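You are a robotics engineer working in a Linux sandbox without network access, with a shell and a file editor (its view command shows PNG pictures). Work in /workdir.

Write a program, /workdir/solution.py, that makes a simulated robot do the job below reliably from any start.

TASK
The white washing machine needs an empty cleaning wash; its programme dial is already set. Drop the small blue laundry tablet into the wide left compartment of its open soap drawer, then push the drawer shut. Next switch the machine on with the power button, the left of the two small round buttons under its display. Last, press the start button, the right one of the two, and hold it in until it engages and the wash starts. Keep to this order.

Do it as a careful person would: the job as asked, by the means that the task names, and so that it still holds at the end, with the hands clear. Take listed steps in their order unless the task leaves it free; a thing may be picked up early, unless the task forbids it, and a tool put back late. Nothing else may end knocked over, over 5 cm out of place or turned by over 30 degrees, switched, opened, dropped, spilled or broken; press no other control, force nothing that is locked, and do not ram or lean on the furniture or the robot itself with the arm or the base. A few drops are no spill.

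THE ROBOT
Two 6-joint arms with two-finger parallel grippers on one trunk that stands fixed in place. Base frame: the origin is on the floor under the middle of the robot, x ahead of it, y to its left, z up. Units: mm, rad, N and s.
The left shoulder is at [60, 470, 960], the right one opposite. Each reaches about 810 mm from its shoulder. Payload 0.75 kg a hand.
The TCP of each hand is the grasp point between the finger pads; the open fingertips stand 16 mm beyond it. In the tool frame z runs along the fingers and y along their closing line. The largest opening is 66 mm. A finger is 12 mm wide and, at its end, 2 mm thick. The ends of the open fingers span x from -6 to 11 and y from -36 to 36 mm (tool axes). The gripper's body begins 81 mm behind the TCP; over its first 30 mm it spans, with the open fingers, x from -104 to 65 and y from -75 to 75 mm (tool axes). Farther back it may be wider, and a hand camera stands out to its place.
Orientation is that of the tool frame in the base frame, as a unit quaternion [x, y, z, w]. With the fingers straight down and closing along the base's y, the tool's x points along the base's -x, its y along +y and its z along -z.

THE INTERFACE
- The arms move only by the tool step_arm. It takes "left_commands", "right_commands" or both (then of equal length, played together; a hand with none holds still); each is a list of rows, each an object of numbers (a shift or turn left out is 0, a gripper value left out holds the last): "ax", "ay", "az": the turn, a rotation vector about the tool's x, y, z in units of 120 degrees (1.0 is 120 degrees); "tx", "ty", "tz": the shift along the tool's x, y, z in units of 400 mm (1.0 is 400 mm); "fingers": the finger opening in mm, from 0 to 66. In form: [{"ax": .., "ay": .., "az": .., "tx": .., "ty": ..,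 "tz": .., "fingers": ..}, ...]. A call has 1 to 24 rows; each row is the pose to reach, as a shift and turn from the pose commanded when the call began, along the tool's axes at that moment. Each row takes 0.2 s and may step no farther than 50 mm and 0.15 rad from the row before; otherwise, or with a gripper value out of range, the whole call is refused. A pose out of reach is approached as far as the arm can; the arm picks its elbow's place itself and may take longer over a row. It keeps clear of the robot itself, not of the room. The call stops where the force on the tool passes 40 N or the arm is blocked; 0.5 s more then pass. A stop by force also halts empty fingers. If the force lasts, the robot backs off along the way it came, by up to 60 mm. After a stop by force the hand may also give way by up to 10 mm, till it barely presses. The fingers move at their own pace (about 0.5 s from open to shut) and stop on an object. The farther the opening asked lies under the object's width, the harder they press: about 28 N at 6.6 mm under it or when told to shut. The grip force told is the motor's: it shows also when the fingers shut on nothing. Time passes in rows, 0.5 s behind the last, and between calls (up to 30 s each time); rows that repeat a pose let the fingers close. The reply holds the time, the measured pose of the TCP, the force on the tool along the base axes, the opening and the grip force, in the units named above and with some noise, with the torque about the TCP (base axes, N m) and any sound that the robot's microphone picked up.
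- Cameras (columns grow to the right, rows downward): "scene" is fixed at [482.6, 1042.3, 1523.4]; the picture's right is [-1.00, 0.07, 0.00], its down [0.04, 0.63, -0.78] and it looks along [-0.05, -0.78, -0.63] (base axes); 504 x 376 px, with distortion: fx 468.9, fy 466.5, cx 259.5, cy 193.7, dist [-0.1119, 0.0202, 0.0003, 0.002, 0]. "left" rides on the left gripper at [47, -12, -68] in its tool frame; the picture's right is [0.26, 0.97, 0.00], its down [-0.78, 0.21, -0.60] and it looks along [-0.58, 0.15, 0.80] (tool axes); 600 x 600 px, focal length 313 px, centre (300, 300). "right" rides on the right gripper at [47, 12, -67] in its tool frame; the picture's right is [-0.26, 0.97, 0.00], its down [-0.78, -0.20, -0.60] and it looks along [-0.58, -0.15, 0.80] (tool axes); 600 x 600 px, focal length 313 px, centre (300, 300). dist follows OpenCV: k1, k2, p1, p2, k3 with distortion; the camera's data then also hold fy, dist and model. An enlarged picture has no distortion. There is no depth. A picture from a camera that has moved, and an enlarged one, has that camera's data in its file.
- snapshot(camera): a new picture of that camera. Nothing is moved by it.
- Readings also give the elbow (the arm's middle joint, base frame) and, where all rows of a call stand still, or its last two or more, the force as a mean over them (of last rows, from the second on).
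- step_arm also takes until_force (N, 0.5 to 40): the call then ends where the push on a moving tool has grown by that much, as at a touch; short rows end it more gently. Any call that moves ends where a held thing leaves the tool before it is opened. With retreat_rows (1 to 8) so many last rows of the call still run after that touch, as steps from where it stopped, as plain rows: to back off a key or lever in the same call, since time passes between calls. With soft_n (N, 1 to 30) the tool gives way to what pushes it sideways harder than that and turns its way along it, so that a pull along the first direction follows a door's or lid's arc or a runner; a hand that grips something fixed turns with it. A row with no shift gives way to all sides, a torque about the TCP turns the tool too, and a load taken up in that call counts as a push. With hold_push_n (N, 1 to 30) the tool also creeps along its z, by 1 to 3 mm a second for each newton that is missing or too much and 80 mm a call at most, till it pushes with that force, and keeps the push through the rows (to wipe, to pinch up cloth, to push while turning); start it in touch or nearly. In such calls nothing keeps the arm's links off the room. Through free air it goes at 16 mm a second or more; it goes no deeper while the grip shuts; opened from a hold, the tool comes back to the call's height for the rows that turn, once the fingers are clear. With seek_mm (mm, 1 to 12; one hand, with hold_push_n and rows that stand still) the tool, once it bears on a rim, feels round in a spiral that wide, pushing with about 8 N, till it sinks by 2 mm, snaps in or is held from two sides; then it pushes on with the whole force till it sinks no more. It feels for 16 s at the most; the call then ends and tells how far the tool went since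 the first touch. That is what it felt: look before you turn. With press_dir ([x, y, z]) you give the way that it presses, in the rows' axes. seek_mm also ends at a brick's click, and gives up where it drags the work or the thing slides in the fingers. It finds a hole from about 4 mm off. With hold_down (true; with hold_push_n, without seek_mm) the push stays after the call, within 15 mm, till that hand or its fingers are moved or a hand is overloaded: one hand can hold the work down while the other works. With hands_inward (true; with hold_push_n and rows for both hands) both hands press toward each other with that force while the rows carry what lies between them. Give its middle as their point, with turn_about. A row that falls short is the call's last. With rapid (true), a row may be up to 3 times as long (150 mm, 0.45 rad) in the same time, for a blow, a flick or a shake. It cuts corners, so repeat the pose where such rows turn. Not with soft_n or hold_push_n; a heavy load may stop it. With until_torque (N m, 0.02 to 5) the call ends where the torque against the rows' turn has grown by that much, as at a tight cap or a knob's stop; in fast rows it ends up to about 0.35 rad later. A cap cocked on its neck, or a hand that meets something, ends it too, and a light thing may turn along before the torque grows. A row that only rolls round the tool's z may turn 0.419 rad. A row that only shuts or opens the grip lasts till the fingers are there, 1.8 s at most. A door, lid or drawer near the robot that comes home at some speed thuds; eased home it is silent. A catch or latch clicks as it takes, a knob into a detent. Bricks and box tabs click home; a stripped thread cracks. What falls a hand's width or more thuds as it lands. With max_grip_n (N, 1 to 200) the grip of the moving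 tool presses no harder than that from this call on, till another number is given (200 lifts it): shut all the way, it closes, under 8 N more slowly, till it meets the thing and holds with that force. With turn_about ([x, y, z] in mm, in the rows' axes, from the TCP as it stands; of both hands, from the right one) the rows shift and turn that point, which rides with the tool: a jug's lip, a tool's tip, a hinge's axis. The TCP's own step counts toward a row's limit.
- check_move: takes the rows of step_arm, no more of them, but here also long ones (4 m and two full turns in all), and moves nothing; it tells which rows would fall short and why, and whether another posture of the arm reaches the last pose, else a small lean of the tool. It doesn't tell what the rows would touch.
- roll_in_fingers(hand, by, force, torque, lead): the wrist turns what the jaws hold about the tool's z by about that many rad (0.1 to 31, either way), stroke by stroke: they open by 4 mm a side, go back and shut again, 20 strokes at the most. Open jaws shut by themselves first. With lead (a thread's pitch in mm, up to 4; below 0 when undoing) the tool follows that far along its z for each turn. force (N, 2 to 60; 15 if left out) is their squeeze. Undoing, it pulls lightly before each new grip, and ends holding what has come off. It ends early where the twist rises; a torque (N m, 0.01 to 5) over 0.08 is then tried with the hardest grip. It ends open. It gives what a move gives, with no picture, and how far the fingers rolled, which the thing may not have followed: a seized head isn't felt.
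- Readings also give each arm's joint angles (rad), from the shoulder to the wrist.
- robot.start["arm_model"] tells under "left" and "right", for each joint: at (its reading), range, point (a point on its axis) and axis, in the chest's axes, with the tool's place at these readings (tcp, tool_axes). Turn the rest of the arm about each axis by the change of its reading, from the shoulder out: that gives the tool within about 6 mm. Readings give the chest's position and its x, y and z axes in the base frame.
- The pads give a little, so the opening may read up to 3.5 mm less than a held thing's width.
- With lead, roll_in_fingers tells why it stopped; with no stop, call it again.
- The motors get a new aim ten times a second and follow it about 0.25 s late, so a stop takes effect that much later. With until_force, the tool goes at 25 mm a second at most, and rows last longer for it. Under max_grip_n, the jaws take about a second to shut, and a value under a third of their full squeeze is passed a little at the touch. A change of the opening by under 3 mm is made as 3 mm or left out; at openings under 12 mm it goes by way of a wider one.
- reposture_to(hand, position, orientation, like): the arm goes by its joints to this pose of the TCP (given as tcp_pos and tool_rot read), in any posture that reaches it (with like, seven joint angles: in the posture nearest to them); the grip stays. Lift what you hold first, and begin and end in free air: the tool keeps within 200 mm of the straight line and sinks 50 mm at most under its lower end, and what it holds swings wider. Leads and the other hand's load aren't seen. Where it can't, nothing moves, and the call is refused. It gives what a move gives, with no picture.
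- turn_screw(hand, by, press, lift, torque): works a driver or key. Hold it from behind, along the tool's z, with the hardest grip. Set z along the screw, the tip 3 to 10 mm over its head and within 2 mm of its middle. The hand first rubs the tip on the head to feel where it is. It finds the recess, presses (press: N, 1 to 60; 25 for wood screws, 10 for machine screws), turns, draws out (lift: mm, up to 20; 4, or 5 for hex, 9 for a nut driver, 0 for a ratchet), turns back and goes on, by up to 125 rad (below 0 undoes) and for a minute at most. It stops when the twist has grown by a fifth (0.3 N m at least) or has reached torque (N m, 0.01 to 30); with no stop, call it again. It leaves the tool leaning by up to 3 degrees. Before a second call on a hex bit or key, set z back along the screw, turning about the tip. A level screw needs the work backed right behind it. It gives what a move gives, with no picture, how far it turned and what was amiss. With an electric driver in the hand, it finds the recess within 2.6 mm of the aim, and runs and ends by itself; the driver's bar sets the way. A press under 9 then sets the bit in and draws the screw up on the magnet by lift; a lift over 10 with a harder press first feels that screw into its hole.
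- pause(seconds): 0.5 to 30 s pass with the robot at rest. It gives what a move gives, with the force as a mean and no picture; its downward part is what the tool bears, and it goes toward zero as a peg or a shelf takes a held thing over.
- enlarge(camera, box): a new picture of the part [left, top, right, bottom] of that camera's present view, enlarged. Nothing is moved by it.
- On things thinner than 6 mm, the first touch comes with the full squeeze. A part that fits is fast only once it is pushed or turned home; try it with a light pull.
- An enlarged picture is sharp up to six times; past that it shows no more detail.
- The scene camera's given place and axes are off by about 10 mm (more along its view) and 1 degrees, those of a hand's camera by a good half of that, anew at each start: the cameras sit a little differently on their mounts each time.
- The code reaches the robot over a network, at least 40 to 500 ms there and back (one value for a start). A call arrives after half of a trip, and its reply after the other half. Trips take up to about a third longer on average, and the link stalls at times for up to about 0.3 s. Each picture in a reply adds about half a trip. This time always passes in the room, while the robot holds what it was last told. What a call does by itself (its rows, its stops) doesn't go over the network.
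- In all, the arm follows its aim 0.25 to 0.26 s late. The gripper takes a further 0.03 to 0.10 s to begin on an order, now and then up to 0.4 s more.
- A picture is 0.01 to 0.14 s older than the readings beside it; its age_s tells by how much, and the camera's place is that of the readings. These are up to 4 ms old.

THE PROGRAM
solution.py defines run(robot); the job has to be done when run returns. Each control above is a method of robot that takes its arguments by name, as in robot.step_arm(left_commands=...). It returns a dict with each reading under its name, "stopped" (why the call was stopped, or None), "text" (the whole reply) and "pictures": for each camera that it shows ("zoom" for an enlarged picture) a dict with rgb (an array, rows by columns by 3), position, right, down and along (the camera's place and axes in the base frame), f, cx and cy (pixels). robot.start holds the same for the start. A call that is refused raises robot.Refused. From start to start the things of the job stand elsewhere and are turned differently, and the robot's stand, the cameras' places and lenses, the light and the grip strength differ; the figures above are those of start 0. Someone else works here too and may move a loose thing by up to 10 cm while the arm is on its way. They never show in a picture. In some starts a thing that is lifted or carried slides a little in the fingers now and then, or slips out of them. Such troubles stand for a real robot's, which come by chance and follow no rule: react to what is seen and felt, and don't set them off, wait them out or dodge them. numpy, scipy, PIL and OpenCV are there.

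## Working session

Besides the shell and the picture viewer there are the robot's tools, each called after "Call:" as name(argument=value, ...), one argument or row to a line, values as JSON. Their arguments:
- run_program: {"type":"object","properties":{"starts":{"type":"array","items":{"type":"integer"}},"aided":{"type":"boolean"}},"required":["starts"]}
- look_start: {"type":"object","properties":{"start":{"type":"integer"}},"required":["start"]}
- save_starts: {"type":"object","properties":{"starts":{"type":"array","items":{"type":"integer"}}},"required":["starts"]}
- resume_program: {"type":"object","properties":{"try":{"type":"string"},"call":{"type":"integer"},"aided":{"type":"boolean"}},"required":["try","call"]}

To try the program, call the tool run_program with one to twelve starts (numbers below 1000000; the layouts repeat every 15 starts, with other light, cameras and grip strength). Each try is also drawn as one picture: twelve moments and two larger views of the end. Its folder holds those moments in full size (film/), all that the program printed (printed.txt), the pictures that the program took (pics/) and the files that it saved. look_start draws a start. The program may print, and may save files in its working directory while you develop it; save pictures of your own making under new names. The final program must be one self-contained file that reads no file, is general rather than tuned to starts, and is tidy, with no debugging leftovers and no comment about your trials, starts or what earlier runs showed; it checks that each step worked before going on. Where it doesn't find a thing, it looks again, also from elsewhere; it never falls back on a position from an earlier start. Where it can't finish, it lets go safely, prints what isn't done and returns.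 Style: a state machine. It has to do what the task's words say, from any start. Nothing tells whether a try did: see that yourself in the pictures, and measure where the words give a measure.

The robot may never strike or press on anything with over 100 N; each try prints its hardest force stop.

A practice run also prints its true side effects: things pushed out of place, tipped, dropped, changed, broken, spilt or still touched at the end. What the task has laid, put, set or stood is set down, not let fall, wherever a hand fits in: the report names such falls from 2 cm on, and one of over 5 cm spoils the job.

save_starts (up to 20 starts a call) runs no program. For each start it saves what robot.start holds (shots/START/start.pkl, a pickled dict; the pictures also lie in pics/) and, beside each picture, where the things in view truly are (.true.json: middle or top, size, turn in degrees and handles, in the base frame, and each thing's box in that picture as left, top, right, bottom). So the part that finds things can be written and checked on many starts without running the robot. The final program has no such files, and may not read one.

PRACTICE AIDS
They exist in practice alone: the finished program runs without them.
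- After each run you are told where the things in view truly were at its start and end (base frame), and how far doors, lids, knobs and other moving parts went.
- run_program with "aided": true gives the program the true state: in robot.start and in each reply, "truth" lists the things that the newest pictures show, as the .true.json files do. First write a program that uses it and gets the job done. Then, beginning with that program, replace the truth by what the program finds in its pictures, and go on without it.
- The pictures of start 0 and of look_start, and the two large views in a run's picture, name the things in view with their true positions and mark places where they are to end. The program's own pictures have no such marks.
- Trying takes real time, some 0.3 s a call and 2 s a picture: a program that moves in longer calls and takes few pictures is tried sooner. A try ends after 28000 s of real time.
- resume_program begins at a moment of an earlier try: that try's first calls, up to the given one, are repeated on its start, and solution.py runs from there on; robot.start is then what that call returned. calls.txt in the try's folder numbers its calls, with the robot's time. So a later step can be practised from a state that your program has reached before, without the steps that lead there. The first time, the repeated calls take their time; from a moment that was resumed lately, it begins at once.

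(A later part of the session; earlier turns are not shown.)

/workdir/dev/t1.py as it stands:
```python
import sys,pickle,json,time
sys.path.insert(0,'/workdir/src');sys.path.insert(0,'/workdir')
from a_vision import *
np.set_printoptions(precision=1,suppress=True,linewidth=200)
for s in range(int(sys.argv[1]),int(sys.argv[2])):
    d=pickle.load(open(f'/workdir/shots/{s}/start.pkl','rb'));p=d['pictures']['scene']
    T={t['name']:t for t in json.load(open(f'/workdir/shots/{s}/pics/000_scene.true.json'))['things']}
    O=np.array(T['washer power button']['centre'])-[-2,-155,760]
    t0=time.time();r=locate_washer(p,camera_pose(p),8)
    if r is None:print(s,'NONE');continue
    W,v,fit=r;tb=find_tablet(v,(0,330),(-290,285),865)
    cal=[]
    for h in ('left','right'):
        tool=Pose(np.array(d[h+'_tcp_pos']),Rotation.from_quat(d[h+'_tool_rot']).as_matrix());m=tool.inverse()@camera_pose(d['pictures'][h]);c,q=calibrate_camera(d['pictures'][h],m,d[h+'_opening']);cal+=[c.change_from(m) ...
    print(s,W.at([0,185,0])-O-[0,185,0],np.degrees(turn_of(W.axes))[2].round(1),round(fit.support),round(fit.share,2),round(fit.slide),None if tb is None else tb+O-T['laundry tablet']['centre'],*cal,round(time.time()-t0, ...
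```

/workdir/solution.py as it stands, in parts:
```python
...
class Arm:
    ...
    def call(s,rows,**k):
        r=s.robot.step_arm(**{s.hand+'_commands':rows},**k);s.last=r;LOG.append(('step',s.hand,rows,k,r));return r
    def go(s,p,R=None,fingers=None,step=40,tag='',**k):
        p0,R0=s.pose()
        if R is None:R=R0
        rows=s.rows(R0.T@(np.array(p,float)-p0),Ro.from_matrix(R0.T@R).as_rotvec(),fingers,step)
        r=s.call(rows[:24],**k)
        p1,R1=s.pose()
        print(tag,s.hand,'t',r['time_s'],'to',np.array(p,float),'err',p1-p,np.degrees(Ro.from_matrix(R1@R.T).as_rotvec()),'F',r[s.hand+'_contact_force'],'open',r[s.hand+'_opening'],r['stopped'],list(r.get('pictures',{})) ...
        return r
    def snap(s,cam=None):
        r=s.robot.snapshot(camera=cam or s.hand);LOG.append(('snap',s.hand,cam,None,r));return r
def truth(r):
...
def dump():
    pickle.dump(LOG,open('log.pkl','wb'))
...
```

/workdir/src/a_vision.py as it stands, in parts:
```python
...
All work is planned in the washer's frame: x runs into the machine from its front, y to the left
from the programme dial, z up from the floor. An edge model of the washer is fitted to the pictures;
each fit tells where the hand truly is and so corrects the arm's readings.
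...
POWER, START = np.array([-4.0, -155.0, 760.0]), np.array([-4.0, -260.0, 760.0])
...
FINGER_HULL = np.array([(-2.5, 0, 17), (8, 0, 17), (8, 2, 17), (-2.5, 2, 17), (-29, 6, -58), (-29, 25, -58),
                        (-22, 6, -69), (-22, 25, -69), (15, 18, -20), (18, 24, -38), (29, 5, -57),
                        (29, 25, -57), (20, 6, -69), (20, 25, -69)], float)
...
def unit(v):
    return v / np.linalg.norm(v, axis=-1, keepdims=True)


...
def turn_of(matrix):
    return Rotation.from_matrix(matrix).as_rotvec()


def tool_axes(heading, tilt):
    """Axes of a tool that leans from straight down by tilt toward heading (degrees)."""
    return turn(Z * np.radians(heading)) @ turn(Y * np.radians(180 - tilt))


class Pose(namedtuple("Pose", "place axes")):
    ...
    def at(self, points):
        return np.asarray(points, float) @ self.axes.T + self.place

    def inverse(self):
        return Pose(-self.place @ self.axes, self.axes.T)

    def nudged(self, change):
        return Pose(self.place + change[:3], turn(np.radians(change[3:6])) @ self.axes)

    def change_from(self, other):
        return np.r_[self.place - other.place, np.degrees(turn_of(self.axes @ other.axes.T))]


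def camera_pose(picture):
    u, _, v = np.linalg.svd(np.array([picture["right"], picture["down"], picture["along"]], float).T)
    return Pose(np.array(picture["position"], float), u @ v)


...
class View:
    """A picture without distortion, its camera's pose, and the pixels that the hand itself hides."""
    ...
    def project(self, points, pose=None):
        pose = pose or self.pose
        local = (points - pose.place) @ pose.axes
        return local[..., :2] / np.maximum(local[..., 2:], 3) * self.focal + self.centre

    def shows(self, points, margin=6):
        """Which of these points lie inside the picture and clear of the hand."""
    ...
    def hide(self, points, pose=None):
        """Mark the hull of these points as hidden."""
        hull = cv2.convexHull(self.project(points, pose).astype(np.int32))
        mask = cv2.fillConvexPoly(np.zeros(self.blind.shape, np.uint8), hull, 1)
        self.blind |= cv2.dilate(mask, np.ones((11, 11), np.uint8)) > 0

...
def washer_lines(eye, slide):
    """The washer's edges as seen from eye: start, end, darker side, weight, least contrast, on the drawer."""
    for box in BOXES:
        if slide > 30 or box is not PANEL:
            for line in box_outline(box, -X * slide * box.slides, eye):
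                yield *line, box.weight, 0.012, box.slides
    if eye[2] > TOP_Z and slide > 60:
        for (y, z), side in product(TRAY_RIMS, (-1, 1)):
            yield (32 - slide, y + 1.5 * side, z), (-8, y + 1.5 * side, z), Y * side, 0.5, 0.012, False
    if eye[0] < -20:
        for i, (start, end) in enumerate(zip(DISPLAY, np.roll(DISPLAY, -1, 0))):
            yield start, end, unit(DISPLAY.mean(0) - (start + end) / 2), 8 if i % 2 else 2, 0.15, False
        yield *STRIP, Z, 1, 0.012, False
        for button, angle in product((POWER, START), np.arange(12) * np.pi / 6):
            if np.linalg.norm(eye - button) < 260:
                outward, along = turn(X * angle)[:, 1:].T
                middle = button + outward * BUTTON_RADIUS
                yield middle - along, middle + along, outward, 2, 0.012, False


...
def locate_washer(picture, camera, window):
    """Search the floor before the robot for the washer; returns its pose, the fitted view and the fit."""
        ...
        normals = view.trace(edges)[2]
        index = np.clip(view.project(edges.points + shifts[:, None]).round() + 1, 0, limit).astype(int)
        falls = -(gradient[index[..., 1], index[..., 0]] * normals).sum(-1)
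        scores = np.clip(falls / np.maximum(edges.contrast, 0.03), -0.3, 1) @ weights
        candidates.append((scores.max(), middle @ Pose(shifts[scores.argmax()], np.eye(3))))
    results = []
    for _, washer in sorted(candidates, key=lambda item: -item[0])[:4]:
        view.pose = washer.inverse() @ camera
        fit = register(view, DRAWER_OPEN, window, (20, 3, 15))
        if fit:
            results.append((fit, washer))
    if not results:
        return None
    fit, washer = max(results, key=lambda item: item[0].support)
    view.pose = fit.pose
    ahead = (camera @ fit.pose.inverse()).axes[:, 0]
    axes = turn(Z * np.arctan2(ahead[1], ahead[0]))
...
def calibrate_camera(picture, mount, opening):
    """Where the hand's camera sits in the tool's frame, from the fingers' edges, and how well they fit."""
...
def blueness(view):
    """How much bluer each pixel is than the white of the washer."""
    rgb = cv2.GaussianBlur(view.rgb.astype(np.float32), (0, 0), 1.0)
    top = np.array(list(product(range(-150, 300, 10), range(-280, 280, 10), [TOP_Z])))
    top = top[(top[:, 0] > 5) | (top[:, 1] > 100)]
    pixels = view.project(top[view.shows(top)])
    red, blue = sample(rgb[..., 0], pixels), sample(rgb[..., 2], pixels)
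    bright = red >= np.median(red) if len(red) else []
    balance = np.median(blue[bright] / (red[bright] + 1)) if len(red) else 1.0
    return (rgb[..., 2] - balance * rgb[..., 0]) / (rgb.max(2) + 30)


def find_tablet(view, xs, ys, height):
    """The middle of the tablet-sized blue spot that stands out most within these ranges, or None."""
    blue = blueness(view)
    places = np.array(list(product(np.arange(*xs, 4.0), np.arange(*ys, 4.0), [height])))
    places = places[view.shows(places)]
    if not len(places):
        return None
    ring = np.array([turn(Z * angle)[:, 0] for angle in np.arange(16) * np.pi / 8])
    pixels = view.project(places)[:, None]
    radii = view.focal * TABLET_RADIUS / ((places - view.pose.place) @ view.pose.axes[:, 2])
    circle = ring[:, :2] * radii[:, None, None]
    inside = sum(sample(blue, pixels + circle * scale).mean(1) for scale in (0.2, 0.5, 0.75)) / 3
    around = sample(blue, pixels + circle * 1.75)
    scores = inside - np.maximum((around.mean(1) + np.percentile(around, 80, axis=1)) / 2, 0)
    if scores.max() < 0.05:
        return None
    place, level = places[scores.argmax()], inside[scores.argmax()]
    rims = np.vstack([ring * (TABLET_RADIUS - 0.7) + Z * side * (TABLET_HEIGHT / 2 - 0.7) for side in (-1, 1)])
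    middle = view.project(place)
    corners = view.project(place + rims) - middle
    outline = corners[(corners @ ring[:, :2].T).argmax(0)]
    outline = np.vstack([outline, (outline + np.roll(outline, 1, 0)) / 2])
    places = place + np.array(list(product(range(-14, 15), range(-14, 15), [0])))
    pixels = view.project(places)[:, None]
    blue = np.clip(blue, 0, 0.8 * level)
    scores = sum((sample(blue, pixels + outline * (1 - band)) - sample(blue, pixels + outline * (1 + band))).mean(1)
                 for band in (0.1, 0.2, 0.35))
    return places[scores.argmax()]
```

View /workdir/tmp/m.png

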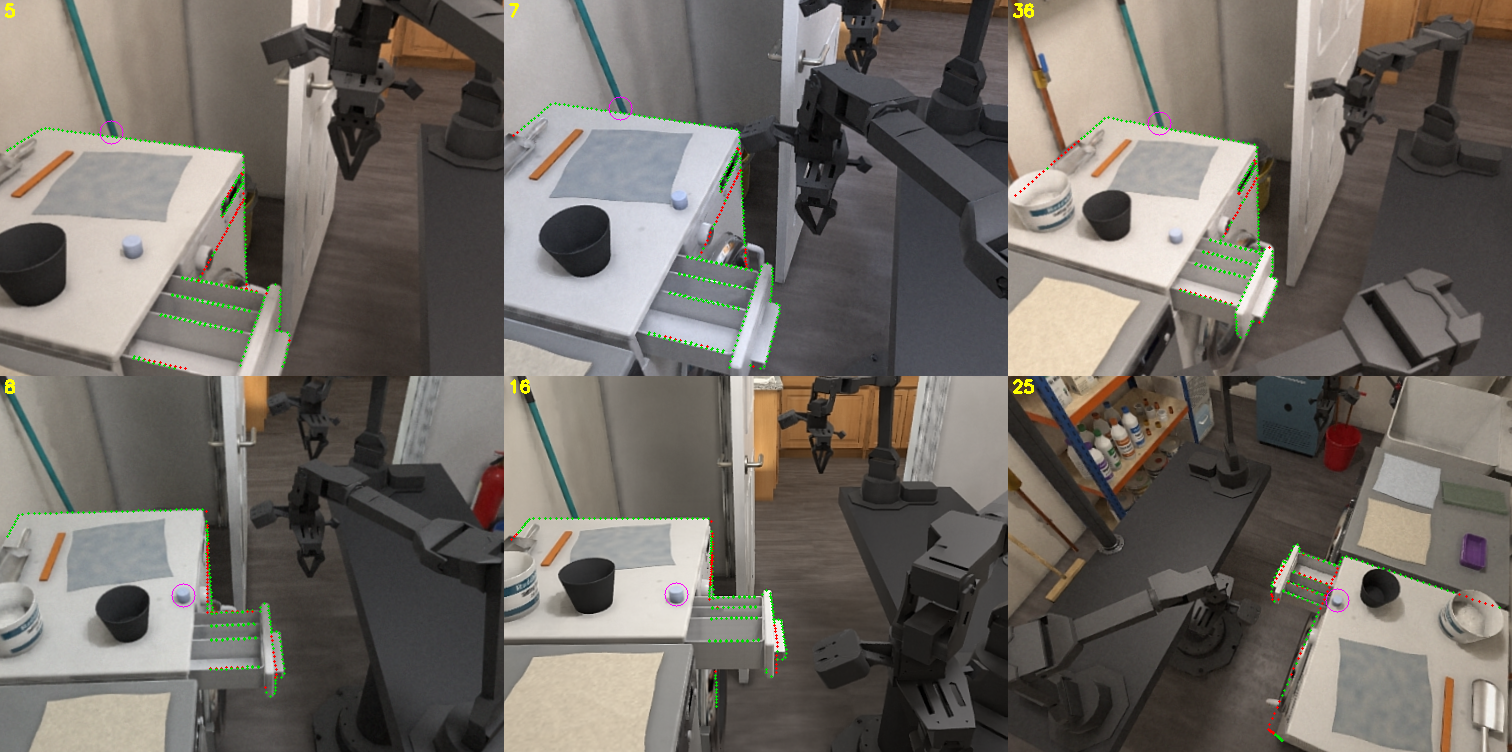

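```bash
cd /workdir/src; python3 - <<'E'
s=open('a_vision.py').read()
a=s.index('    pixels = view.project(top[view.shows(top)])');b=s.index('def find_tablet')
s=s[:a]+'''    pixels = view.project(top[view.shows(top)]).round().astype(int)
    colours = rgb[pixels[:, 1], pixels[:, 0]] + 1 if len(pixels) else np.ones((1, 3))
    colours = colours[colours[:, 0] >= np.median(colours[:, 0])]
    red, green, blue = np.moveaxis(rgb * np.median(colours[:, 2:] / colours, axis=0), -1, 0)
    return np.minimum(blue - red, 1.7 * (blue - green)) / (np.maximum(blue, 110) + 30)


'''+s[b:]
s=s.replace("    if eye[0] < -20:\n","    if unit(eye - POWER)[0] < -0.25:\n").replace("window, (20, 3, 15))","window, (20, 2, 0.5))")
open('a_vision.py','w').write(s)
E
cat > b_arm.py <<'E'


# ------------------------------------------------------------------ an arm

class Trouble(Exception):
    """The job cannot go on."""


class Arm:
    """One arm with its camera, moved in the washer's frame."""

    def __init__(self, robot, hand):
        self.robot, self.hand = robot, hand
        self.washer = Pose(np.zeros(3), np.eye(3))
        self.error = np.zeros(6)
        self.take(robot.start)
        picture = robot.start["pictures"][hand]
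        self.given_mount = self.read.inverse() @ camera_pose(picture)
        self.mount, self.mount_fit = self.given_mount, 0.6
        self.calibrate(picture)

    def take(self, reply):
        self.reply = reply
        self.read = Pose(np.array(self.reading("tcp_pos"), float),
                         Rotation.from_quat(self.reading("tool_rot")).as_matrix())
        self.opening = self.reading("opening")
        return reply["stopped"]

    def reading(self, name):
        return self.reply[f"{self.hand}_{name}"]

    @property
    def pose(self):
        """Where the tool truly is."""
        return (self.washer.inverse() @ self.read).nudged(self.error)

    @property
    def shoulder(self):
        return self.washer.inverse().at((60, 470 if self.hand == "left" else -470, 960))

    def heading_to(self, place):
        ahead = place - self.shoulder
        return np.degrees(np.arctan2(ahead[1], ahead[0]))

    def step(self, shift=(0, 0, 0), spin=(0, 0, 0), fingers=None, stride=45, rest=1, **options):
        """One call: shift along the washer's axes, spin about the tool's; returns why it stopped, or None."""
        shift = self.read.axes.T @ self.washer.axes @ shift
        count = max(1, int(np.ceil(max(np.linalg.norm(shift) / stride, np.linalg.norm(spin) / 0.13))))
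        whole = np.r_[shift / 400, np.divide(spin, 2 * np.pi / 3)]
        grip = {} if fingers is None else {"fingers": fingers}
        rows = [dict(zip(("tx", "ty", "tz", "ax", "ay", "az"), (whole * i / count).tolist()), **grip)
                for i in range(1, min(count, 24 - rest) + 1)]
        return self.take(self.robot.step_arm(**{self.hand + "_commands": rows + rows[-1:] * rest}, **options))

    def move(self, goal, within=8, stride=45, fingers=None, tries=10):
        """Go to a pose, and correct till the readings are there; returns whether they are."""
        gain, stops = 1.0, 0
        for _ in range(tries):
            before = self.pose
            shift, spin = goal.place - before.place, turn_of(before.axes.T @ goal.axes)
            if np.linalg.norm(shift) < within and np.linalg.norm(spin) < 0.05:
                return True
            holding = self.holds
            stops += bool(self.step(shift * gain, spin, fingers, stride))
            if stops > 1 or holding and not self.holds:
                return False
            stuck = np.linalg.norm(self.pose.place - before.place) < 0.4 * np.linalg.norm(shift) < 3
            gain = 1.6 if stuck else 1.0
        return np.linalg.norm(goal.place - self.pose.place) < 2 * within

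    def reposture(self, goal, like):
        """Go to a pose by the joints, in the posture nearest to like."""
        target = self.washer @ Pose(goal.place - self.error[:3], goal.axes)
        self.take(self.robot.reposture_to(hand=self.hand, position=target.place.tolist(), like=like,
                                          orientation=Rotation.from_matrix(target.axes).as_quat().tolist()))

    def grip(self, opening):
        self.step(fingers=opening, rest=2)

    @property
    def holds(self):
        return 22 < self.opening < 43 and self.reading("finger_force") > 5

    def calibrate(self, picture):
        if self.opening > 60:
            mount, fit = calibrate_camera(picture, self.given_mount, self.opening)
            if fit > self.mount_fit:
                self.mount, self.mount_fit = mount, fit

    def snapshot(self):
        """A view from the hand's camera, posed by the corrected readings."""
        picture = self.robot.snapshot(camera=self.hand)["pictures"][self.hand]
        self.read = camera_pose(picture) @ self.given_mount.inverse()
        self.calibrate(picture)
        view = View(picture, self.pose @ self.mount)
        for side in (-1, 1):
            view.hide((FINGER_HULL + Y * self.opening / 2) * (1, side, 1), self.mount)
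        if self.holds:
            view.hide(np.array(list(product((-18, 24), (-17, 17), (-16, 26)))), self.mount)
        return view

    def look(self, slide, window, spread):
        """Take a picture and correct the readings by the washer's edges in it; returns the view and the fit."""
        view = self.snapshot()
        fit = register(view, slide, window, spread)
        if fit:
            self.error = (view.pose @ self.mount.inverse()).change_from(self.washer.inverse() @ self.read)
        return view, fit
E
cat > c_exp1.py <<'E'


def run(robot):
    L,R=Arm(robot,'left'),Arm(robot,'right')
    p=robot.start['pictures']['scene']
    W,v,fit=locate_washer(p,camera_pose(p),8)
    L.washer=R.washer=W
    tab=find_tablet(v,(0,300),(-290,285),865);print('scene',W.place,tab)
    R.move(Pose(W.inverse().at((280,-350,1050)),tool_axes(0,0)),within=30)
    L.move(Pose(np.array([-190,190,1040.]),tool_axes(0,0)),within=25,fingers=66)
    v,fit=L.look(180,50,(25,4,10));slide=fit.slide
    tab=find_tablet(v,(0,300),(-290,285),865);print('tab',tab)
    for back in (120,50,0):
        d=np.linalg.norm((tab-L.shoulder)[:2]);tilt=np.clip(np.degrees(np.arcsin(np.clip((d-580)/200,0,1))),36,56)
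        A=tool_axes(L.heading_to(tab),tilt);G=tab+Z*4-A@[2.7,0,3+back]
        L.move(Pose(G,A),within=8 if back else 2.5,stride=45 if back>100 else 15)
        v,fit=L.look(slide,20 if back>100 else 10,(5,2,.5) if back>100 else (2,1,.5))
        t2=find_tablet(v,(0,300),(-290,285),865);print('tab',t2,tilt)
        if back:tab=t2
    L.grip(0);L.snapshot()
    L.move(Pose(L.pose.place+Z*30,A),within=6,stride=15)
    z=903
    L.move(Pose(np.array([25,L.pose.place[1],z]),A),within=12,stride=25)
    A=tool_axes(L.heading_to(np.array([25,224,z])),36)
    L.move(Pose(np.array([25,224,z]),A),within=10,stride=25)
    L.move(Pose(np.array([-80,224,z]),A),within=10,stride=25)
    A=tool_axes(-90,0)
    L.move(Pose(np.array([-85,226,z]),A),within=5,stride=25)
    L.look(slide,24,(5,2.5,2))
    L.move(Pose(np.array([-85,226,850]),A),within=2.5,stride=20)
    L.look(slide,12,(3,1.5,2))
    L.move(Pose(np.array([-85,226,835]),A),within=2.5,stride=15)
    L.move(Pose(np.array([-85,226,772]),A),within=3,stride=12)
    L.snapshot();robot.snapshot(camera='scene')
    L.grip(48)
    L.move(Pose(np.array([-85,226,900]),A),within=10,stride=20)
    L.grip(66)
    v,fit=L.look(slide,16,(4,2,5));slide=fit.slide
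    print('in',find_tablet(v,(-160,0),(90,270),756))
    A=tool_axes(0,36)
    L.move(Pose(np.array([-250,185,920]),A),within=15)
    v,fit=L.look(slide,30,(6,3,3))
    L.move(Pose(np.array([-245,185,820]),A),within=5,stride=25)
    v,fit=L.look(slide,14,(4,2,3))
    L.grip(0)
    for x in (-200,-170,-130,-90,-50,-25):
        L.step(np.array([x,185,812])-L.pose.place,stride=8);print('push',L.pose.at([0,0,16.5]))
    for i in range(6):
        st=L.step([7,0,0],stride=4);print('push',L.pose.at([0,0,16.5]))
        if st:break
    L.move(Pose(np.array([-110,185,840]),A),within=10,stride=25,fingers=66)
    L.look(0,14,(4,2,5))
    L.move(Pose(W.inverse().at((300,450,1050)),tool_axes(0,10)),within=30)
    R.error[:3]=L.error[:3]
    h=R.heading_to(np.array([0,-207,760]));A=tool_axes(h,68)
    R.move(Pose(np.array([-200,-230,950]),tool_axes(h,10)),within=30)
    R.reposture(Pose(np.array([-140,-260,830]),A),[.5,.6,0,2.1,0,-.8,0])
    R.look(0,50,(20,4,.5))
    for B in (POWER,START):
        A=tool_axes(R.heading_to(B),68);tip=A@[.5,-1,16.5]
        R.move(Pose(B-tip-A[:,2]*70,A),within=5,stride=30,fingers=66)
        R.look(0,16,(5,2,.5))
        R.move(Pose(B-tip-A[:,2]*35,A),within=3,stride=20)
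        R.look(0,10,(3,1.5,.5))
        R.grip(0)
        R.move(Pose(B-tip-X*14,A),within=2,stride=10)
        R.snapshot()
        for i in range(7):
            st=R.step([5,0,0],stride=3);print('press',R.pose.place+R.pose.axes@[.5,-1,16.5]-B)
            if st:break
        R.snapshot()
        if B is START:R.take(robot.pause(seconds=4))
        R.move(Pose(B-tip-A[:,2]*70,A),within=8,stride=25)
        R.grip(66);R.look(0,14,(4,2,.5))
    R.move(Pose(np.array([-180,-260,900]),A),within=20)
E
cat > z_wrap.py <<'E'


# ---- development wrapper
import pickle as _pk
np.set_printoptions(precision=1,suppress=True,linewidth=200)
_LOG=[];_VIEWS=[]
class _Proxy:
    def __init__(s,r):s._r=r;s.start=r.start;s.Refused=r.Refused;s.n=0
    def __getattr__(s,n):
        f=getattr(s._r,n)
        def g(**k):
            s.n+=1
            try:r=f(**k)
            except s.Refused as e:
                print('  #',s.n,n,'REFUSED',e);raise
            if n not in('snapshot','enlarge','check_move'):
                h='left' if 'left_commands' in k or k.get('hand')=='left' else 'right'
                rows=k.get(h+'_commands',[{}]);l=rows[-1]
                extra=[x for x in r['text'].split('\n') if not x.startswith(('left_','right_','time_s','chest','left joints','right joints','truth'))]
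                print('  #%d %s %s t=%.1f n=%d d=%.1f'%(s.n,n[:4],h[0],r['time_s'],len(rows),400*np.linalg.norm([l.get(a,0) for a in('tx','ty','tz')])),np.array(r[h+'_tcp_pos']),'F',np.array(r[h+'_contact_force']),'op',r[h+'_opening'],r[h+'_finger_force'],r['stopped'] or '',' '.join(extra)[:300])
            return r
        return g
_reg=register
def register(view,slide,window,spread):
    prior=view.pose;fit=_reg(view,slide,window,spread)
    print('  fit',None if fit is None else (round(fit.support),round(float(fit.share),2),round(float(fit.slide),1)),view.pose.change_from(prior))
    _VIEWS.append(dict(rgb=view.rgb,blind=np.packbits(view.blind),f=view.focal,c=view.centre,prior=tuple(prior),pose=tuple(view.pose),slide=slide if fit is None else fit.slide,args=(slide,window,spread),ok=fit is not None))
    return fit
_run=run
def run(robot):
    try:_run(_Proxy(robot))
    finally:_pk.dump(_VIEWS,open('views.pkl','wb'))
E
cd /workdir; cat src/a_vision.py src/b_arm.py src/c_exp1.py src/z_wrap.py > solution.py; cd dev; export OMP_NUM_THREADS=1; (python3 t1.py 0 30 > ../tmp/o1.txt & python3 t1.py 30 60 > ../tmp/o2.txt; wait); cat ../tmp/o1.txt ../tmp/o2.txt | sed -E 's/(\] [^[]*\[[^]]*\]).*/\1/' | paste - - -
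```

```text
0 [-0.7  1.7  0. ] -1.0 183 0.84 180 [-5.  1.  0.]	1 [ 10.2 -21.2   0. ] 0.2 234 0.9 180 [-6.  0.  0.]	2 [14. -5.  0.] 0.6 208 0.92 180 [-3. -1.  0.]
3 [-18.  37.   0.] -0.8 184 0.9 180 [ 0. -7.  0.]	4 [-4. -5.  0.] 0.1 200 0.92 180 [-3.  0.  0.]	5 [-10.  27.   0.] 0.1 270 0.83 180 [-3. -2.  0.]
6 [-4.2 25.3  0. ] 0.8 201 0.93 180 [-4. -1.  0.]	7 [ 6. 11.  0.] 1.1 286 0.86 180 [-2. -1.  0.]	8 [-0.6 33.4 -0. ] 0.3 174 0.92 180 [-1. -3.  0.]
9 [ 4. -7.  0.] 0.4 236 0.92 180 [-5.  1.  0.]	10 [-18.  -3.   0.] -1.1 192 0.92 180 [-2.  4.  0.]	11 [-12.2 -24.2   0. ] -0.3 204 0.81 180 [-3.  0.  0.]
12 [  0.2 -20.    0. ] 0.0 200 0.91 180 [-4.  0.  0.]	13 [  1.8 -24.7   0. ] 0.3 126 0.83 180 [-3. -1.  0.]	14 [ 6. 19.  0.] 0.9 162 0.92 180 [-1. -4.  0.]
15 [-1.3 -6.3  0. ] -0.3 236 0.8 180 [-1. -3.  0.]	16 [ 12. -29.   0.] 0.7 189 0.93 180 [-1. -2.  0.]	17 [-2. -5.  0.] -0.5 217 0.94 180 [-4.  0.  0.]
18 [14. 21.  0.] 0.6 287 0.88 180 [-4.  2.  0.]	19 [3.9 3.3 0. ] 0.3 187 0.89 180 [-3.  0.  0.]	20 [  6. -13.   0.] 0.7 289 0.84 180 [-3. -2.  0.]
21 [-10.  21.   0.] 0.2 128 0.85 180 [-2. -3.  0.]	22 [-26.  -5.   0.] -1.0 230 0.96 180 [-1.  0.  0.]	23 [ 14. -11.   0.] 0.4 217 0.83 180 [-1. -1.  0.]
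24 [-9.3 -5.7  0. ] -1.0 185 0.89 180 [-2. -1.  0.]	25 [-24.5 -13.7   0. ] -4.6 119 0.67 180 [17.  6.  0.]	26 [-10.5  -0.2   0. ] -0.2 174 0.91 180 [-2. 11.  0.]
27 [ -4. -21.   0.] -0.6 188 0.93 180 [-2. -1.  0.]	28 [ -3.6 -16.8   0. ] -1.2 167 0.91 180 [-5. -1.  0.]	29 [-24.6 -18.3   0. ] -0.0 198 0.96 180 [ 0. -1.  0.]
30 [8.7 1.7 0. ] 0.4 239 0.9 180 [-4. -1.  0.]	31 [  1.7 -28.6   0. ] 0.0 194 0.9 180 [-2. -2.  0.]	32 [-17.4  16.3  -0. ] -1.2 242 0.94 180 [-5.  2.  0.]
33 [-2. 13. -0.] 0.4 210 0.9 180 [-3. -1.  0.]	34 [ 12. -21.   0.] 0.0 204 0.85 180 [-3.  1.  0.]	35 [-11.1  -8.2  -0. ] -1.0 208 0.94 180 [-3. -1.  0.]
36 [-10.  21.   0.] 0.3 231 0.79 180 [-1. -4.  0.]	37 [-10.5  -0.2   0. ] -0.4 240 0.92 180 [-3.  1.  0.]	38 [-2. 21.  0.] -0.6 172 0.91 180 [-3. -2.  0.]
39 [-14.1 -15.9   0. ] -0.2 211 0.9 180 [-1. -2.  0.]	40 [ 0.5 17.5  0. ] 0.4 170 0.81 180 [-1. -2.  0.]	41 [6. 3. 0.] 0.9 190 0.9 180 [-2. -1.  0.]
42 [  2.8 -12.7   0. ] -0.5 238 0.91 180 [-4.  1.  0.]	43 [-10.   3.   0.] 0.4 126 0.83 180 [-1. -3.  0.]	44 [ 6. -5.  0.] -0.6 169 0.78 180 [-2. -3.  0.]
45 [-7.2  0.6  0. ] 0.5 260 0.82 180 [-1. -2.  0.]	46 [  4. -13.   0.] 0.5 142 0.81 180 [-3.  0.  0.]	47 [-15.7  40.2   0. ] -0.5 148 0.76 180 [-2. -2.  0.]
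48 [-10.  21.   0.] -0.0 175 0.95 180 [-1. -2.  0.]	49 [-3.3 -5.3  0. ] 0.5 178 0.85 180 [-1. -1.  0.]	50 [-2.  3.  0.] -0.5 209 0.96 180 [-2.  0.  0.]
51 [14.  5.  0.] 0.8 234 0.78 180 [-2. -2.  0.]	52 [ 5.5 -1.3  0. ] 0.5 192 0.93 180 [-3.  0.  0.]	53 [-2. -3.  0.] -0.7 134 0.83 180 [-1. -1.  0.]
54 [ 1.3 -6.8  0. ] -1.2 222 0.89 180 [-2. -2.  0.]	55 [-7.5 16.9  0. ] -0.6 180 0.88 180 [-2. -3.  0.]	56 [-2.3  7.4  0. ] 0.3 124 0.82 180 [-3.  1.  0.]
57 [-12.   3.   0.] -0.6 216 0.96 180 [-2. -1.  0.]	58 [14. -5.  0.] -1.0 193 0.9 180 [-3.  0.  0.]	59 [ -3.6 -16.8   0. ] -0.1 224 0.86 180 [-5.  1.  0.]
```

Call:
run_program(
  starts=[0],
)

```text
start 0: the program ran to its end; ended at 133 s after 94 calls; force stops 3, the hardest at 40 N; side effects: none; picture: runs/008_start0/film.png
truly, at the start (base frame, mm): laundry tablet middle [679.0, 210.0, 865.0], turned -157.0 degrees; washer soap drawer middle [537.0, 255.0, 770.0], slid to 180.0 (shut 0.0, open 200.0); washer power button middle [634.0, -80.0, 760.0], slid to -0.0 (shut 0.0, open 2.0); washer start button middle [634.0, -185.0, 760.0], slid to -0.0 (shut 0.0, open 2.0); washer program dial middle [626.0, 75.0, 776.0], turned to 45.0 degrees (shut 0.0, open 315.0); dryer program dial middle [606.0, 695.0, 776.0], turned to 0.0 degrees (shut 0.0, open 315.0); utility room door lever middle [545.0, -485.0, 950.0], turned to -0.0 degrees (shut 0.0, open 40.0)
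truly, at the end (base frame, mm): washer soap drawer middle [717.0, 255.0, 770.0], slid to -0.0 (shut 0.0, open 200.0); washer power button middle [634.0, -80.0, 760.0], slid to -0.0 (shut 0.0, open 2.0); washer start button middle [634.0, -185.0, 760.0], slid to -0.0 (shut 0.0, open 2.0); utility room door lever middle [545.0, -485.0, 950.0], turned to -0.0 degrees (shut 0.0, open 40.0); washer program dial middle [626.0, 75.0, 776.0], turned to 45.0 degrees (shut 0.0, open 315.0); painter rag middle [857.0, -31.0, 851.0], its own corners [[698.0, 74.0, 851.0], [748.0, -181.0, 852.0], [1007.0, -133.0, 851.0], [956.0, 122.0, 852.0]], 100% lying open; dryer start button middle [614.0, 435.0, 760.0], slid to -0.0 (shut 0.0, open 2.0); dryer power button middle [614.0, 540.0, 760.0], slid to -0.0 (shut 0.0, open 2.0)
truly, parts that move: washer soap drawer slides from 0 (shut) to 200 (open) mm: 180 at the start, -0 to 180 on the way, -0 at the end; washer power button slides from 0 (shut) to 2 (open) mm: -0 at the start, -0 to 2 on the way, -0 at the end; washer start button slides from 0 (shut) to 2 (open) mm: -0 at the start, -0 to 2 on the way, -0 at the end; washer program dial turns from 0 (shut) to 315 (open) degrees: 45 at the start, 45 to 45 on the way, 45 at the end; dryer program dial turns from 0 (shut) to 315 (open) degrees: 0 at the start, 0 to 0 on the way, 0 at the end; utility room door lever turns from 0 (shut) to 40 (open) degrees: -0 at the start, -0 to -0 on the way, -0 at the end; dryer power button slides from 0 (shut) to 2 (open) mm: -0 at the start, -0 to -0 on the way, -0 at the end; dryer start button slides from 0 (shut) to 2 (open) mm: -0 at the start, -0 to -0 on the way, -0 at the end
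 at 40 N
  fit (387, 0.91, 0.0) [-4.2 -0.2 -1.9 -0.1 -0.5 -0.5]
  #76 step r t=109.4 n=3 d=39.4 [ 583.6 -191.9  805. ] F [-11.8  -5.2   6.6] op 66.1 0.1  stops so far: 2, the hardest at 40 N
  #77 step r t=110.4 n=2 d=18.0 [ 580.3 -191.6  785.8] F [-7.7 -4.   7.2] op 66.1 0.0  stops so far: 2, the hardest at 40 N
  fit (377, 0.9, 0.0) [ 1.6 -0.9  1.6  0.2 -0.1  0.2]
  #79 step r t=112.8 n=3 d=0.0 [ 581.  -191.3  786.1] F [-6.5 -4.   6.8] op 0.0 22.4  stops so far: 2, the hardest at 40 N
  #80 step r t=114.2 n=4 d=24.2 [ 595.  -179.1  772.3] F [-11.   -5.9   6.7] op 0.0 22.0  stops so far: 2, the hardest at 40 N
  #81 step r t=115.2 n=2 d=2.5 [ 594.5 -176.6  771.9] F [-10.8  -6.6   8. ] op 0.0 21.9  stops so far: 2, the hardest at 40 N
  #83 step r t=116.6 n=3 d=5.0 [ 598.1 -174.8  772.6] F [-11.5  -5.1   6.5] op 0.0 22.1  stops so far: 2, the hardest at 40 N
press [-10.4   1.8   0.3]
  #84 step r t=117.9 n=3 d=5.0 [ 602.9 -174.1  772.2] F [-11.8  -6.1   7. ] op 0.0 22.2  stops so far: 2, the hardest at 40 N
press [-5.6  2.6 -0.1]
  #85 step r t=119.1 n=3 d=5.0 [ 607.2 -174.3  772.5] F [-14.4  -5.8   7. ] op 0.0 21.8  stops so far: 2, the hardest at 40 N
press [-1.3  2.5  0.2]
  #86 step r t=120.3 n=3 d=5.0 [ 609.8 -172.2  769.8] F [-23.1  -9.5  12.2] op 0.0 21.7  heard: click stops so far: 2, the hardest at 40 N
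press [ 1.2  4.7 -2.6]
  #87 step r t=121.5 n=3 d=5.0 [ 608.2 -166.5  767.7] F [-0.4  2.4 -0.6] op 0.0 0.1 stopped in row 3 (right hand): the force on the tool passed its limit at 40 N (the readings are from after the stop); the commanded pose is now the measured one stops so far: 3, the hardest at 40 N stopped in row 3 (right hand): the force on the tool passed its limit at 40 N (the readings are from after the stop); the commanded pose is now the measured one
press [-0.7 10.6 -4.8]
  #89 paus r t=126.3 n=1 d=0.0 [ 608.2 -166.7  767.7] F [-0.1  2.4 -0.1] op 0.0 0.1  stops so far: 3, the hardest at 40 N
  #90 step r t=127.9 n=5 d=76.4 [ 550.4 -209.1  786.8] F [ 10.7   5.5 -11. ] op 0.0 0.0  stops so far: 3, the hardest at 40 N
  #91 step r t=129.0 n=2 d=12.0 [ 551.3 -208.6  799.5] F [ 11.    3.8 -11. ] op 0.0 0.1  stops so far: 3, the hardest at 40 N
  #92 step r t=130.7 n=3 d=0.0 [ 551.3 -207.9  801.5] F [ 7.3  2.8 -8. ] op 65.8 0.1  stops so far: 3, the hardest at 40 N
  fit (398, 0.91, 0.0) [-1.8  0.7 -1.5 -0.2  0.1 -0.2]
  #94 step r t=133.4 n=5 d=152.9 [ 451.9 -167.2  910.6] F [10.   7.5 -9.6] op 65.8 0.0  stops so far: 3, the hardest at 40 N
```

```bash
cd /workdir; sed -i "s/'left joints','right joints','truth'))/'left joints','right joints','truth','stops so far','stopped'))/; s/r\['stopped'\] or ''/(r['stopped'] or '')[:90]/" src/z_wrap.py; sed -E 's/stops so far: [0-9]+, the hardest at [0-9]+ N//; s/\(the readings.*//' runs/008_start0/printed.txt | head -118 | cut -c1-190
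```

```text
  fit (180, 0.85, 179.8) [-11.4  -6.6 -20.7  -0.6   0.4   0.9]
  fit (183, 0.84, 180.0) [ 41.   -5.8 -30.8  -0.9   0.1  -3. ]
  fit (178, 0.85, 179.7) [-59.3 -13.9 -16.5  -0.5   0.5   4.8]
  fit (103, 0.61, 179.9) [-56.   48.3  -7.1  -1.7   2.2   5.5]
scene [632.1  76.8   0. ] [ 38. 136. 865.]
  #1 step r t=4.2 n=7 d=265.1 [ 282.8 -350.5 1050.7] F [10.2  5.7  3.2] op 66.1 0.1  
  #2 step l t=7.4 n=13 d=499.8 [ 443.7  271.  1037.9] F [-16.2   9.   -8.9] op 66.1 0.1  
  fit (388, 0.94, 180.7) [ 0.1 13.9  3.  -4.7  2.7  1.4]
tab [ 40. 136. 865.]
  #4 step l t=11.0 n=7 d=187.1 [613.1 230.8 970.5] F [ 0.7 -0.6  5.6] op 66.1 0.1  
  fit None [0. 0. 0. 0. 0. 0.]
tab [ 39. 130. 865.] 36.0
  #6 step l t=13.6 n=6 d=71.3 [649.9 211.8 909.1] F [-19.7   9.7   0.3] op 66.1 0.1  
  fit None [0. 0. 0. 0. 0. 0.]
tab [ 39. 130. 865.] 36.0
  #8 step l t=16.2 n=5 d=47.2 [679.2 195.8 874.9] F [-24.9  12.5  -0.1] op 66.1 0.0  
  fit None [0. 0. 0. 0. 0. 0.]
tab [ 44. 132. 865.] 36.0
  #10 step l t=18.7 n=3 d=0.0 [679.7 195.3 875. ] F [-24.5  12.4  -0.3] op 29.7 28.4  
  #12 step l t=20.4 n=4 d=30.0 [677.1 196.4 881.7] F [-9.2  4.6 -7.3] op 29.7 28.3  
  #13 step l t=21.6 n=3 d=23.6 [678.8 194.5 898.2] F [-4.7  2.1 -8.4] op 29.7 28.5  
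  #14 step l t=22.6 n=2 d=7.0 [679.3 194.4 907.7] F [12.4 -5.4 -5. ] op 29.7 27.7  
  #15 step l t=23.6 n=2 d=16.8 [665.6 195.7 906.9] F [ 28.1 -13.6  -1.3] op 29.7 27.8  
  #16 step l t=25.2 n=5 d=95.8 [663.3 289.1 905.3] F [23.7 -9.1 -2.5] op 29.7 28.0  
  #17 step l t=27.1 n=6 d=103.7 [561.8 295.8 908. ] F [17.9 -5.8 -3.1] op 29.7 27.5  
  #18 step l t=30.3 n=13 d=8.3 [554.4 294.  917.6] F [-20.1   8.6  -3.5] op 29.7 28.0  
  #19 step l t=31.3 n=2 d=13.9 [553.9 294.3 904.4] F [-19.4   7.6  -1.7] op 29.7 28.2  
  fit (296, 0.91, 180.8) [-3.2 -4.3  0.3  0.3 -0.5  1.3]
  #21 step l t=33.2 n=4 d=54.2 [558.9 297.8 855.4] F [ 4.4 -3.   5.5] op 29.7 27.8  
  #22 step l t=34.2 n=2 d=5.7 [555.7 299.2 849.5] F [ 4.2 -2.6  5.1] op 29.7 28.1  
  fit (250, 0.87, 179.5) [ 0.2 -0.7  1.1  0.3 -0.3  0.5]
  #24 step l t=35.9 n=3 d=15.3 [555.3 300.1 833.5] F [ 6.4 -3.   5.3] op 29.7 28.5  
  #25 step l t=37.9 n=7 d=61.9 [555.7 299.2 773.4] F [ 2.6 -2.1  4.6] op 29.7 27.8  
  #28 step l t=39.7 n=3 d=0.0 [555.2 299.5 772.1] F [-2.9  0.9  3.8] op 47.6 0.1  
  #29 step l t=41.9 n=8 d=127.5 [549.5 301.2 874.4] F [-3.1  0.8 -8. ] op 47.6 0.1  
  #30 step l t=43.1 n=3 d=25.9 [554.6 297.6 900.2] F [-3.6  0.4 -8.8] op 47.6 0.1  
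  #31 step l t=44.5 n=3 d=0.0 [554.9 297.5 901. ] F [-3.7  0.9 -7. ] op 65.8 0.1  
  fit (332, 0.82, 181.8) [-2.3  0.3 -1.4 -0.3 -0.  -0.4]
in [-85. 246. 756.]
  #33 step l t=49.0 n=14 d=168.4 [395.5 262.7 929.5] F [10.6 -9.1 -3.1] op 65.8 0.1  
  fit (354, 0.84, 181.4) [ 5.9 12.9 -2.1  1.1  1.3  1.6]
  #35 step l t=52.1 n=6 d=106.7 [396.8 244.6 833.4] F [ 3.  -1.8  5.8] op 65.8 0.0  
  #36 step l t=53.2 n=2 d=10.1 [392.  244.4 824.9] F [ 1.6 -2.5  4.2] op 65.8 0.0  
  fit (452, 0.89, 180.0) [ 4.8  1.4  2.4  0.9 -1.   1.1]
  #38 step l t=55.8 n=3 d=0.0 [390.4 244.1 823.4] F [1.3 1.7 3.3] op 0.0 21.9  
  #39 step l t=57.8 n=7 d=43.3 [426.1 244.1 809.8] F [-10.    7.6   5.5] op 0.0 21.8  
push [-196.3  188.7  796.4]
  #40 step l t=59.6 n=6 d=36.3 [461.6 240.6 810.9] F [-12.6   8.5   4.7] op 0.0 21.9  
push [-160.8  185.7  797.4]
  #41 step l t=61.6 n=7 d=40.5 [501.1 238.9 811.3] F [-13.9   8.1   5. ] op 0.0 21.9  
push [-121.3  184.7  797.8]
  #42 step l t=63.6 n=7 d=41.0 [542.  237.7 811.8] F [-15.    8.2   6.8] op 0.0 22.0  
push [-80.4 184.2 798.3]
  #43 step l t=65.7 n=7 d=40.1 [582.3 237.2 811.9] F [-16.8   9.6   4.6] op 0.0 21.8  
push [-40.1 184.3 798.4]
  #44 step l t=67.3 n=5 d=24.8 [606.8 237.8 812.3] F [-18.4  10.2   2.2] op 0.0 22.1  
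push [-15.7 185.4 798.7]
  #45 step l t=68.5 n=3 d=7.0 [614.  238.  812.2] F [-18.7  11.    3.6] op 0.0 22.3  
push [ -8.5 185.7 798.6]
  #46 step l t=69.7 n=3 d=7.0 [619.5 238.2 812.1] F [-25.2  11.8   6.3] op 0.0 22.0  
push [ -3.  186.  798.5]
  #47 step l t=71.1 n=3 d=7.0 [622.6 236.8 811.6] F [ 0.1 -0.6  1.3] op 0.0 0.2 stopped in row 3 (left hand): the force on the tool passed its limit at 40 N 
push [  0.  184.7 797.9]
  #48 step l t=72.9 n=6 d=104.5 [524.  242.9 831.3] F [11.6 -6.6 -7.1] op 65.8 0.0  
  fit (238, 0.93, 1.2) [-2.4 -1.1 -0.2 -0.9  0.3 -0.9]
  #50 step l t=76.5 n=10 d=365.0 [ 294.   429.7 1050.8] F [  0.8  -1.5 -10.2] op 65.8 0.1  
  #51 step r t=78.5 n=7 d=250.9 [ 424.2 -174.3  952. ] F [-10.2  -8.9  -2.3] op 66.1 0.1  
  #52 repo r t=81.5 n=1 d=0.0 [ 486.4 -201.3  828.9] F [3.9 2.3 5.5] op 66.1 0.1  
  fit (416, 0.98, 0.0) [ -4.8 -23.9 -10.1  -0.   -0.8  -4.7]
  #54 step r t=84.7 n=5 d=119.1 [ 557.6 -118.2  799.4] F [-10.7  -7.9   7.3] op 66.1 0.0  
  #55 step r t=85.7 n=2 d=6.6 [ 560.8 -112.3  801.9] F [-11.4  -7.1   6.4] op 66.1 0.2  
  fit (492, 0.91, 0.1) [ 6.5 -2.3  5.4  0.3  0.5  0.5]
  #57 step r t=88.0 n=3 d=33.4 [583.4 -93.6 784.3] F [-10.8  -8.9   8. ] op 66.1 0.2  
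  fit (394, 0.92, 0.0) [ 1.4 -0.9 -1.   0.2 -0.7  0.2]
  #59 step r t=90.5 n=3 d=0.0 [583.8 -93.4 784.3] F [-5.5 -5.7  5.8] op 0.0 20.8  
  #60 step r t=91.9 n=4 d=25.2 [593.  -74.4 771.6] F [-12.2 -10.9   7.4] op 0.0 20.2  
  #62 step r t=93.3 n=3 d=5.0 [596.4 -72.  771.6] F [-13.7  -8.5   8.3] op 0.0 20.8  
press [-10.8   1.8   0. ]
  #63 step r t=94.6 n=3 d=5.0 [601.8 -72.2 770.9] F [-13.6  -9.2   8.2] op 0.0 20.9  
press [-5.4  1.8 -0.7]
  #64 step r t=95.8 n=3 d=5.0 [606.6 -72.1 770.9] F [-14.1 -10.2   8. ] op 0.0 21.0  
press [-0.6  1.9 -0.7]
  #65 step r t=97.0 n=3 d=5.0 [609.2 -70.2 769.6] F [-21.7 -13.5  10.8] op 0.0 20.5  heard: click 
press [ 1.9  3.9 -2. ]
  #66 step r t=98.2 n=3 d=5.0 [609.3 -66.8 766.7] F [-30.7 -18.5  12.5] op 0.0 20.4  
press [ 1.9  7.4 -5. ]
  #67 step r t=99.4 n=3 d=5.0 [610.7 -63.3 765.2] F [2.2 0.7 1.6] op 0.0 19.7 stopped in row 3 (right hand): the force on the tool passed its limit at 40 N 
press [ 3.1 10.9 -6.6]
  #69 step r t=101.3 n=5 d=80.4 [ 552.  -112.   785.7] F [ 12.    8.1 -11.8] op 0.0 21.3  
  #70 step r t=102.3 n=2 d=12.2 [ 555.1 -113.3  797.8] F [ 13.1   7.2 -11.6] op 0.0 20.7  
  #71 step r t=103.9 n=3 d=0.0 [ 554.5 -113.   798.2] F [  8.6   4.9 -12.2] op 66.1 0.1  
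  fit (464, 0.91, 0.0) [-1.7  1.3 -0.7 -0.1  0.3 -0.2]
  #73 step r t=106.3 n=5 d=94.2 [ 548.4 -203.1  801.2] F [ 10.9   5.9 -11.1] op 66.1 0.0  
  #74 step r t=107.3 n=2 d=5.1 [ 548.3 -208.7  800.6] F [ 9.   6.4 -9. ] op 66.1 0.1  
  fit (387, 0.91, 0.0) [-4.2 -0.2 -1.9 -0.1 -0.5 -0.5]
  #76 step r t=109.4 n=3 d=39.4 [ 583.6 -191.9  805. ] F [-11.8  -5.2   6.6] op 66.1 0.1  
  #77 step r t=110.4 n=2 d=18.0 [ 580.3 -191.6  785.8] F [-7.7 -4.   7.2] op 66.1 0.0  
  fit (377, 0.9, 0.0) [ 1.6 -0.9  1.6  0.2 -0.1  0.2]
  #79 step r t=112.8 n=3 d=0.0 [ 581.  -191.3  786.1] F [-6.5 -4.   6.8] op 0.0 22.4  
  #80 step r t=114.2 n=4 d=24.2 [ 595.  -179.1  772.3] F [-11.   -5.9   6.7] op 0.0 22.0  
  #81 step r t=115.2 n=2 d=2.5 [ 594.5 -176.6  771.9] F [-10.8  -6.6   8. ] op 0.0 21.9  
  #83 step r t=116.6 n=3 d=5.0 [ 598.1 -174.8  772.6] F [-11.5  -5.1   6.5] op 0.0 22.1  
press [-10.4   1.8   0.3]
  #84 step r t=117.9 n=3 d=5.0 [ 602.9 -174.1  772.2] F [-11.8  -6.1   7. ] op 0.0 22.2  
press [-5.6  2.6 -0.1]
  #85 step r t=119.1 n=3 d=5.0 [ 607.2 -174.3  772.5] F [-14.4  -5.8   7. ] op 0.0 21.8  
press [-1.3  2.5  0.2]
  #86 step r t=120.3 n=3 d=5.0 [ 609.8 -172.2  769.8] F [-23.1  -9.5  12.2] op 0.0 21.7  heard: click 
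press [ 1.2  4.7 -2.6]
  #87 step r t=121.5 n=3 d=5.0 [ 608.2 -166.5  767.7] F [-0.4  2.4 -0.6] op 0.0 0.1 stopped in row 3 (right hand): the force on the tool passed its limit at 40 N 
press [-0.7 10.6 -4.8]
  #89 paus r t=126.3 n=1 d=0.0 [ 608.2 -166.7  767.7] F [-0.1  2.4 -0.1] op 0.0 0.1  
  #90 step r t=127.9 n=5 d=76.4 [ 550.4 -209.1  786.8] F [ 10.7   5.5 -11. ] op 0.0 0.0  
  #91 step r t=129.0 n=2 d=12.0 [ 551.3 -208.6  799.5] F [ 11.    3.8 -11. ] op 0.0 0.1  
  #92 step r t=130.7 n=3 d=0.0 [ 551.3 -207.9  801.5] F [ 7.3  2.8 -8. ] op 65.8 0.1  
  fit (398, 0.91, 0.0) [-1.8  0.7 -1.5 -0.2  0.1 -0.2]
  #94 step r t=133.4 n=5 d=152.9 [ 451.9 -167.2  910.6] F [10.   7.5 -9.6] op 65.8 0.0  
```

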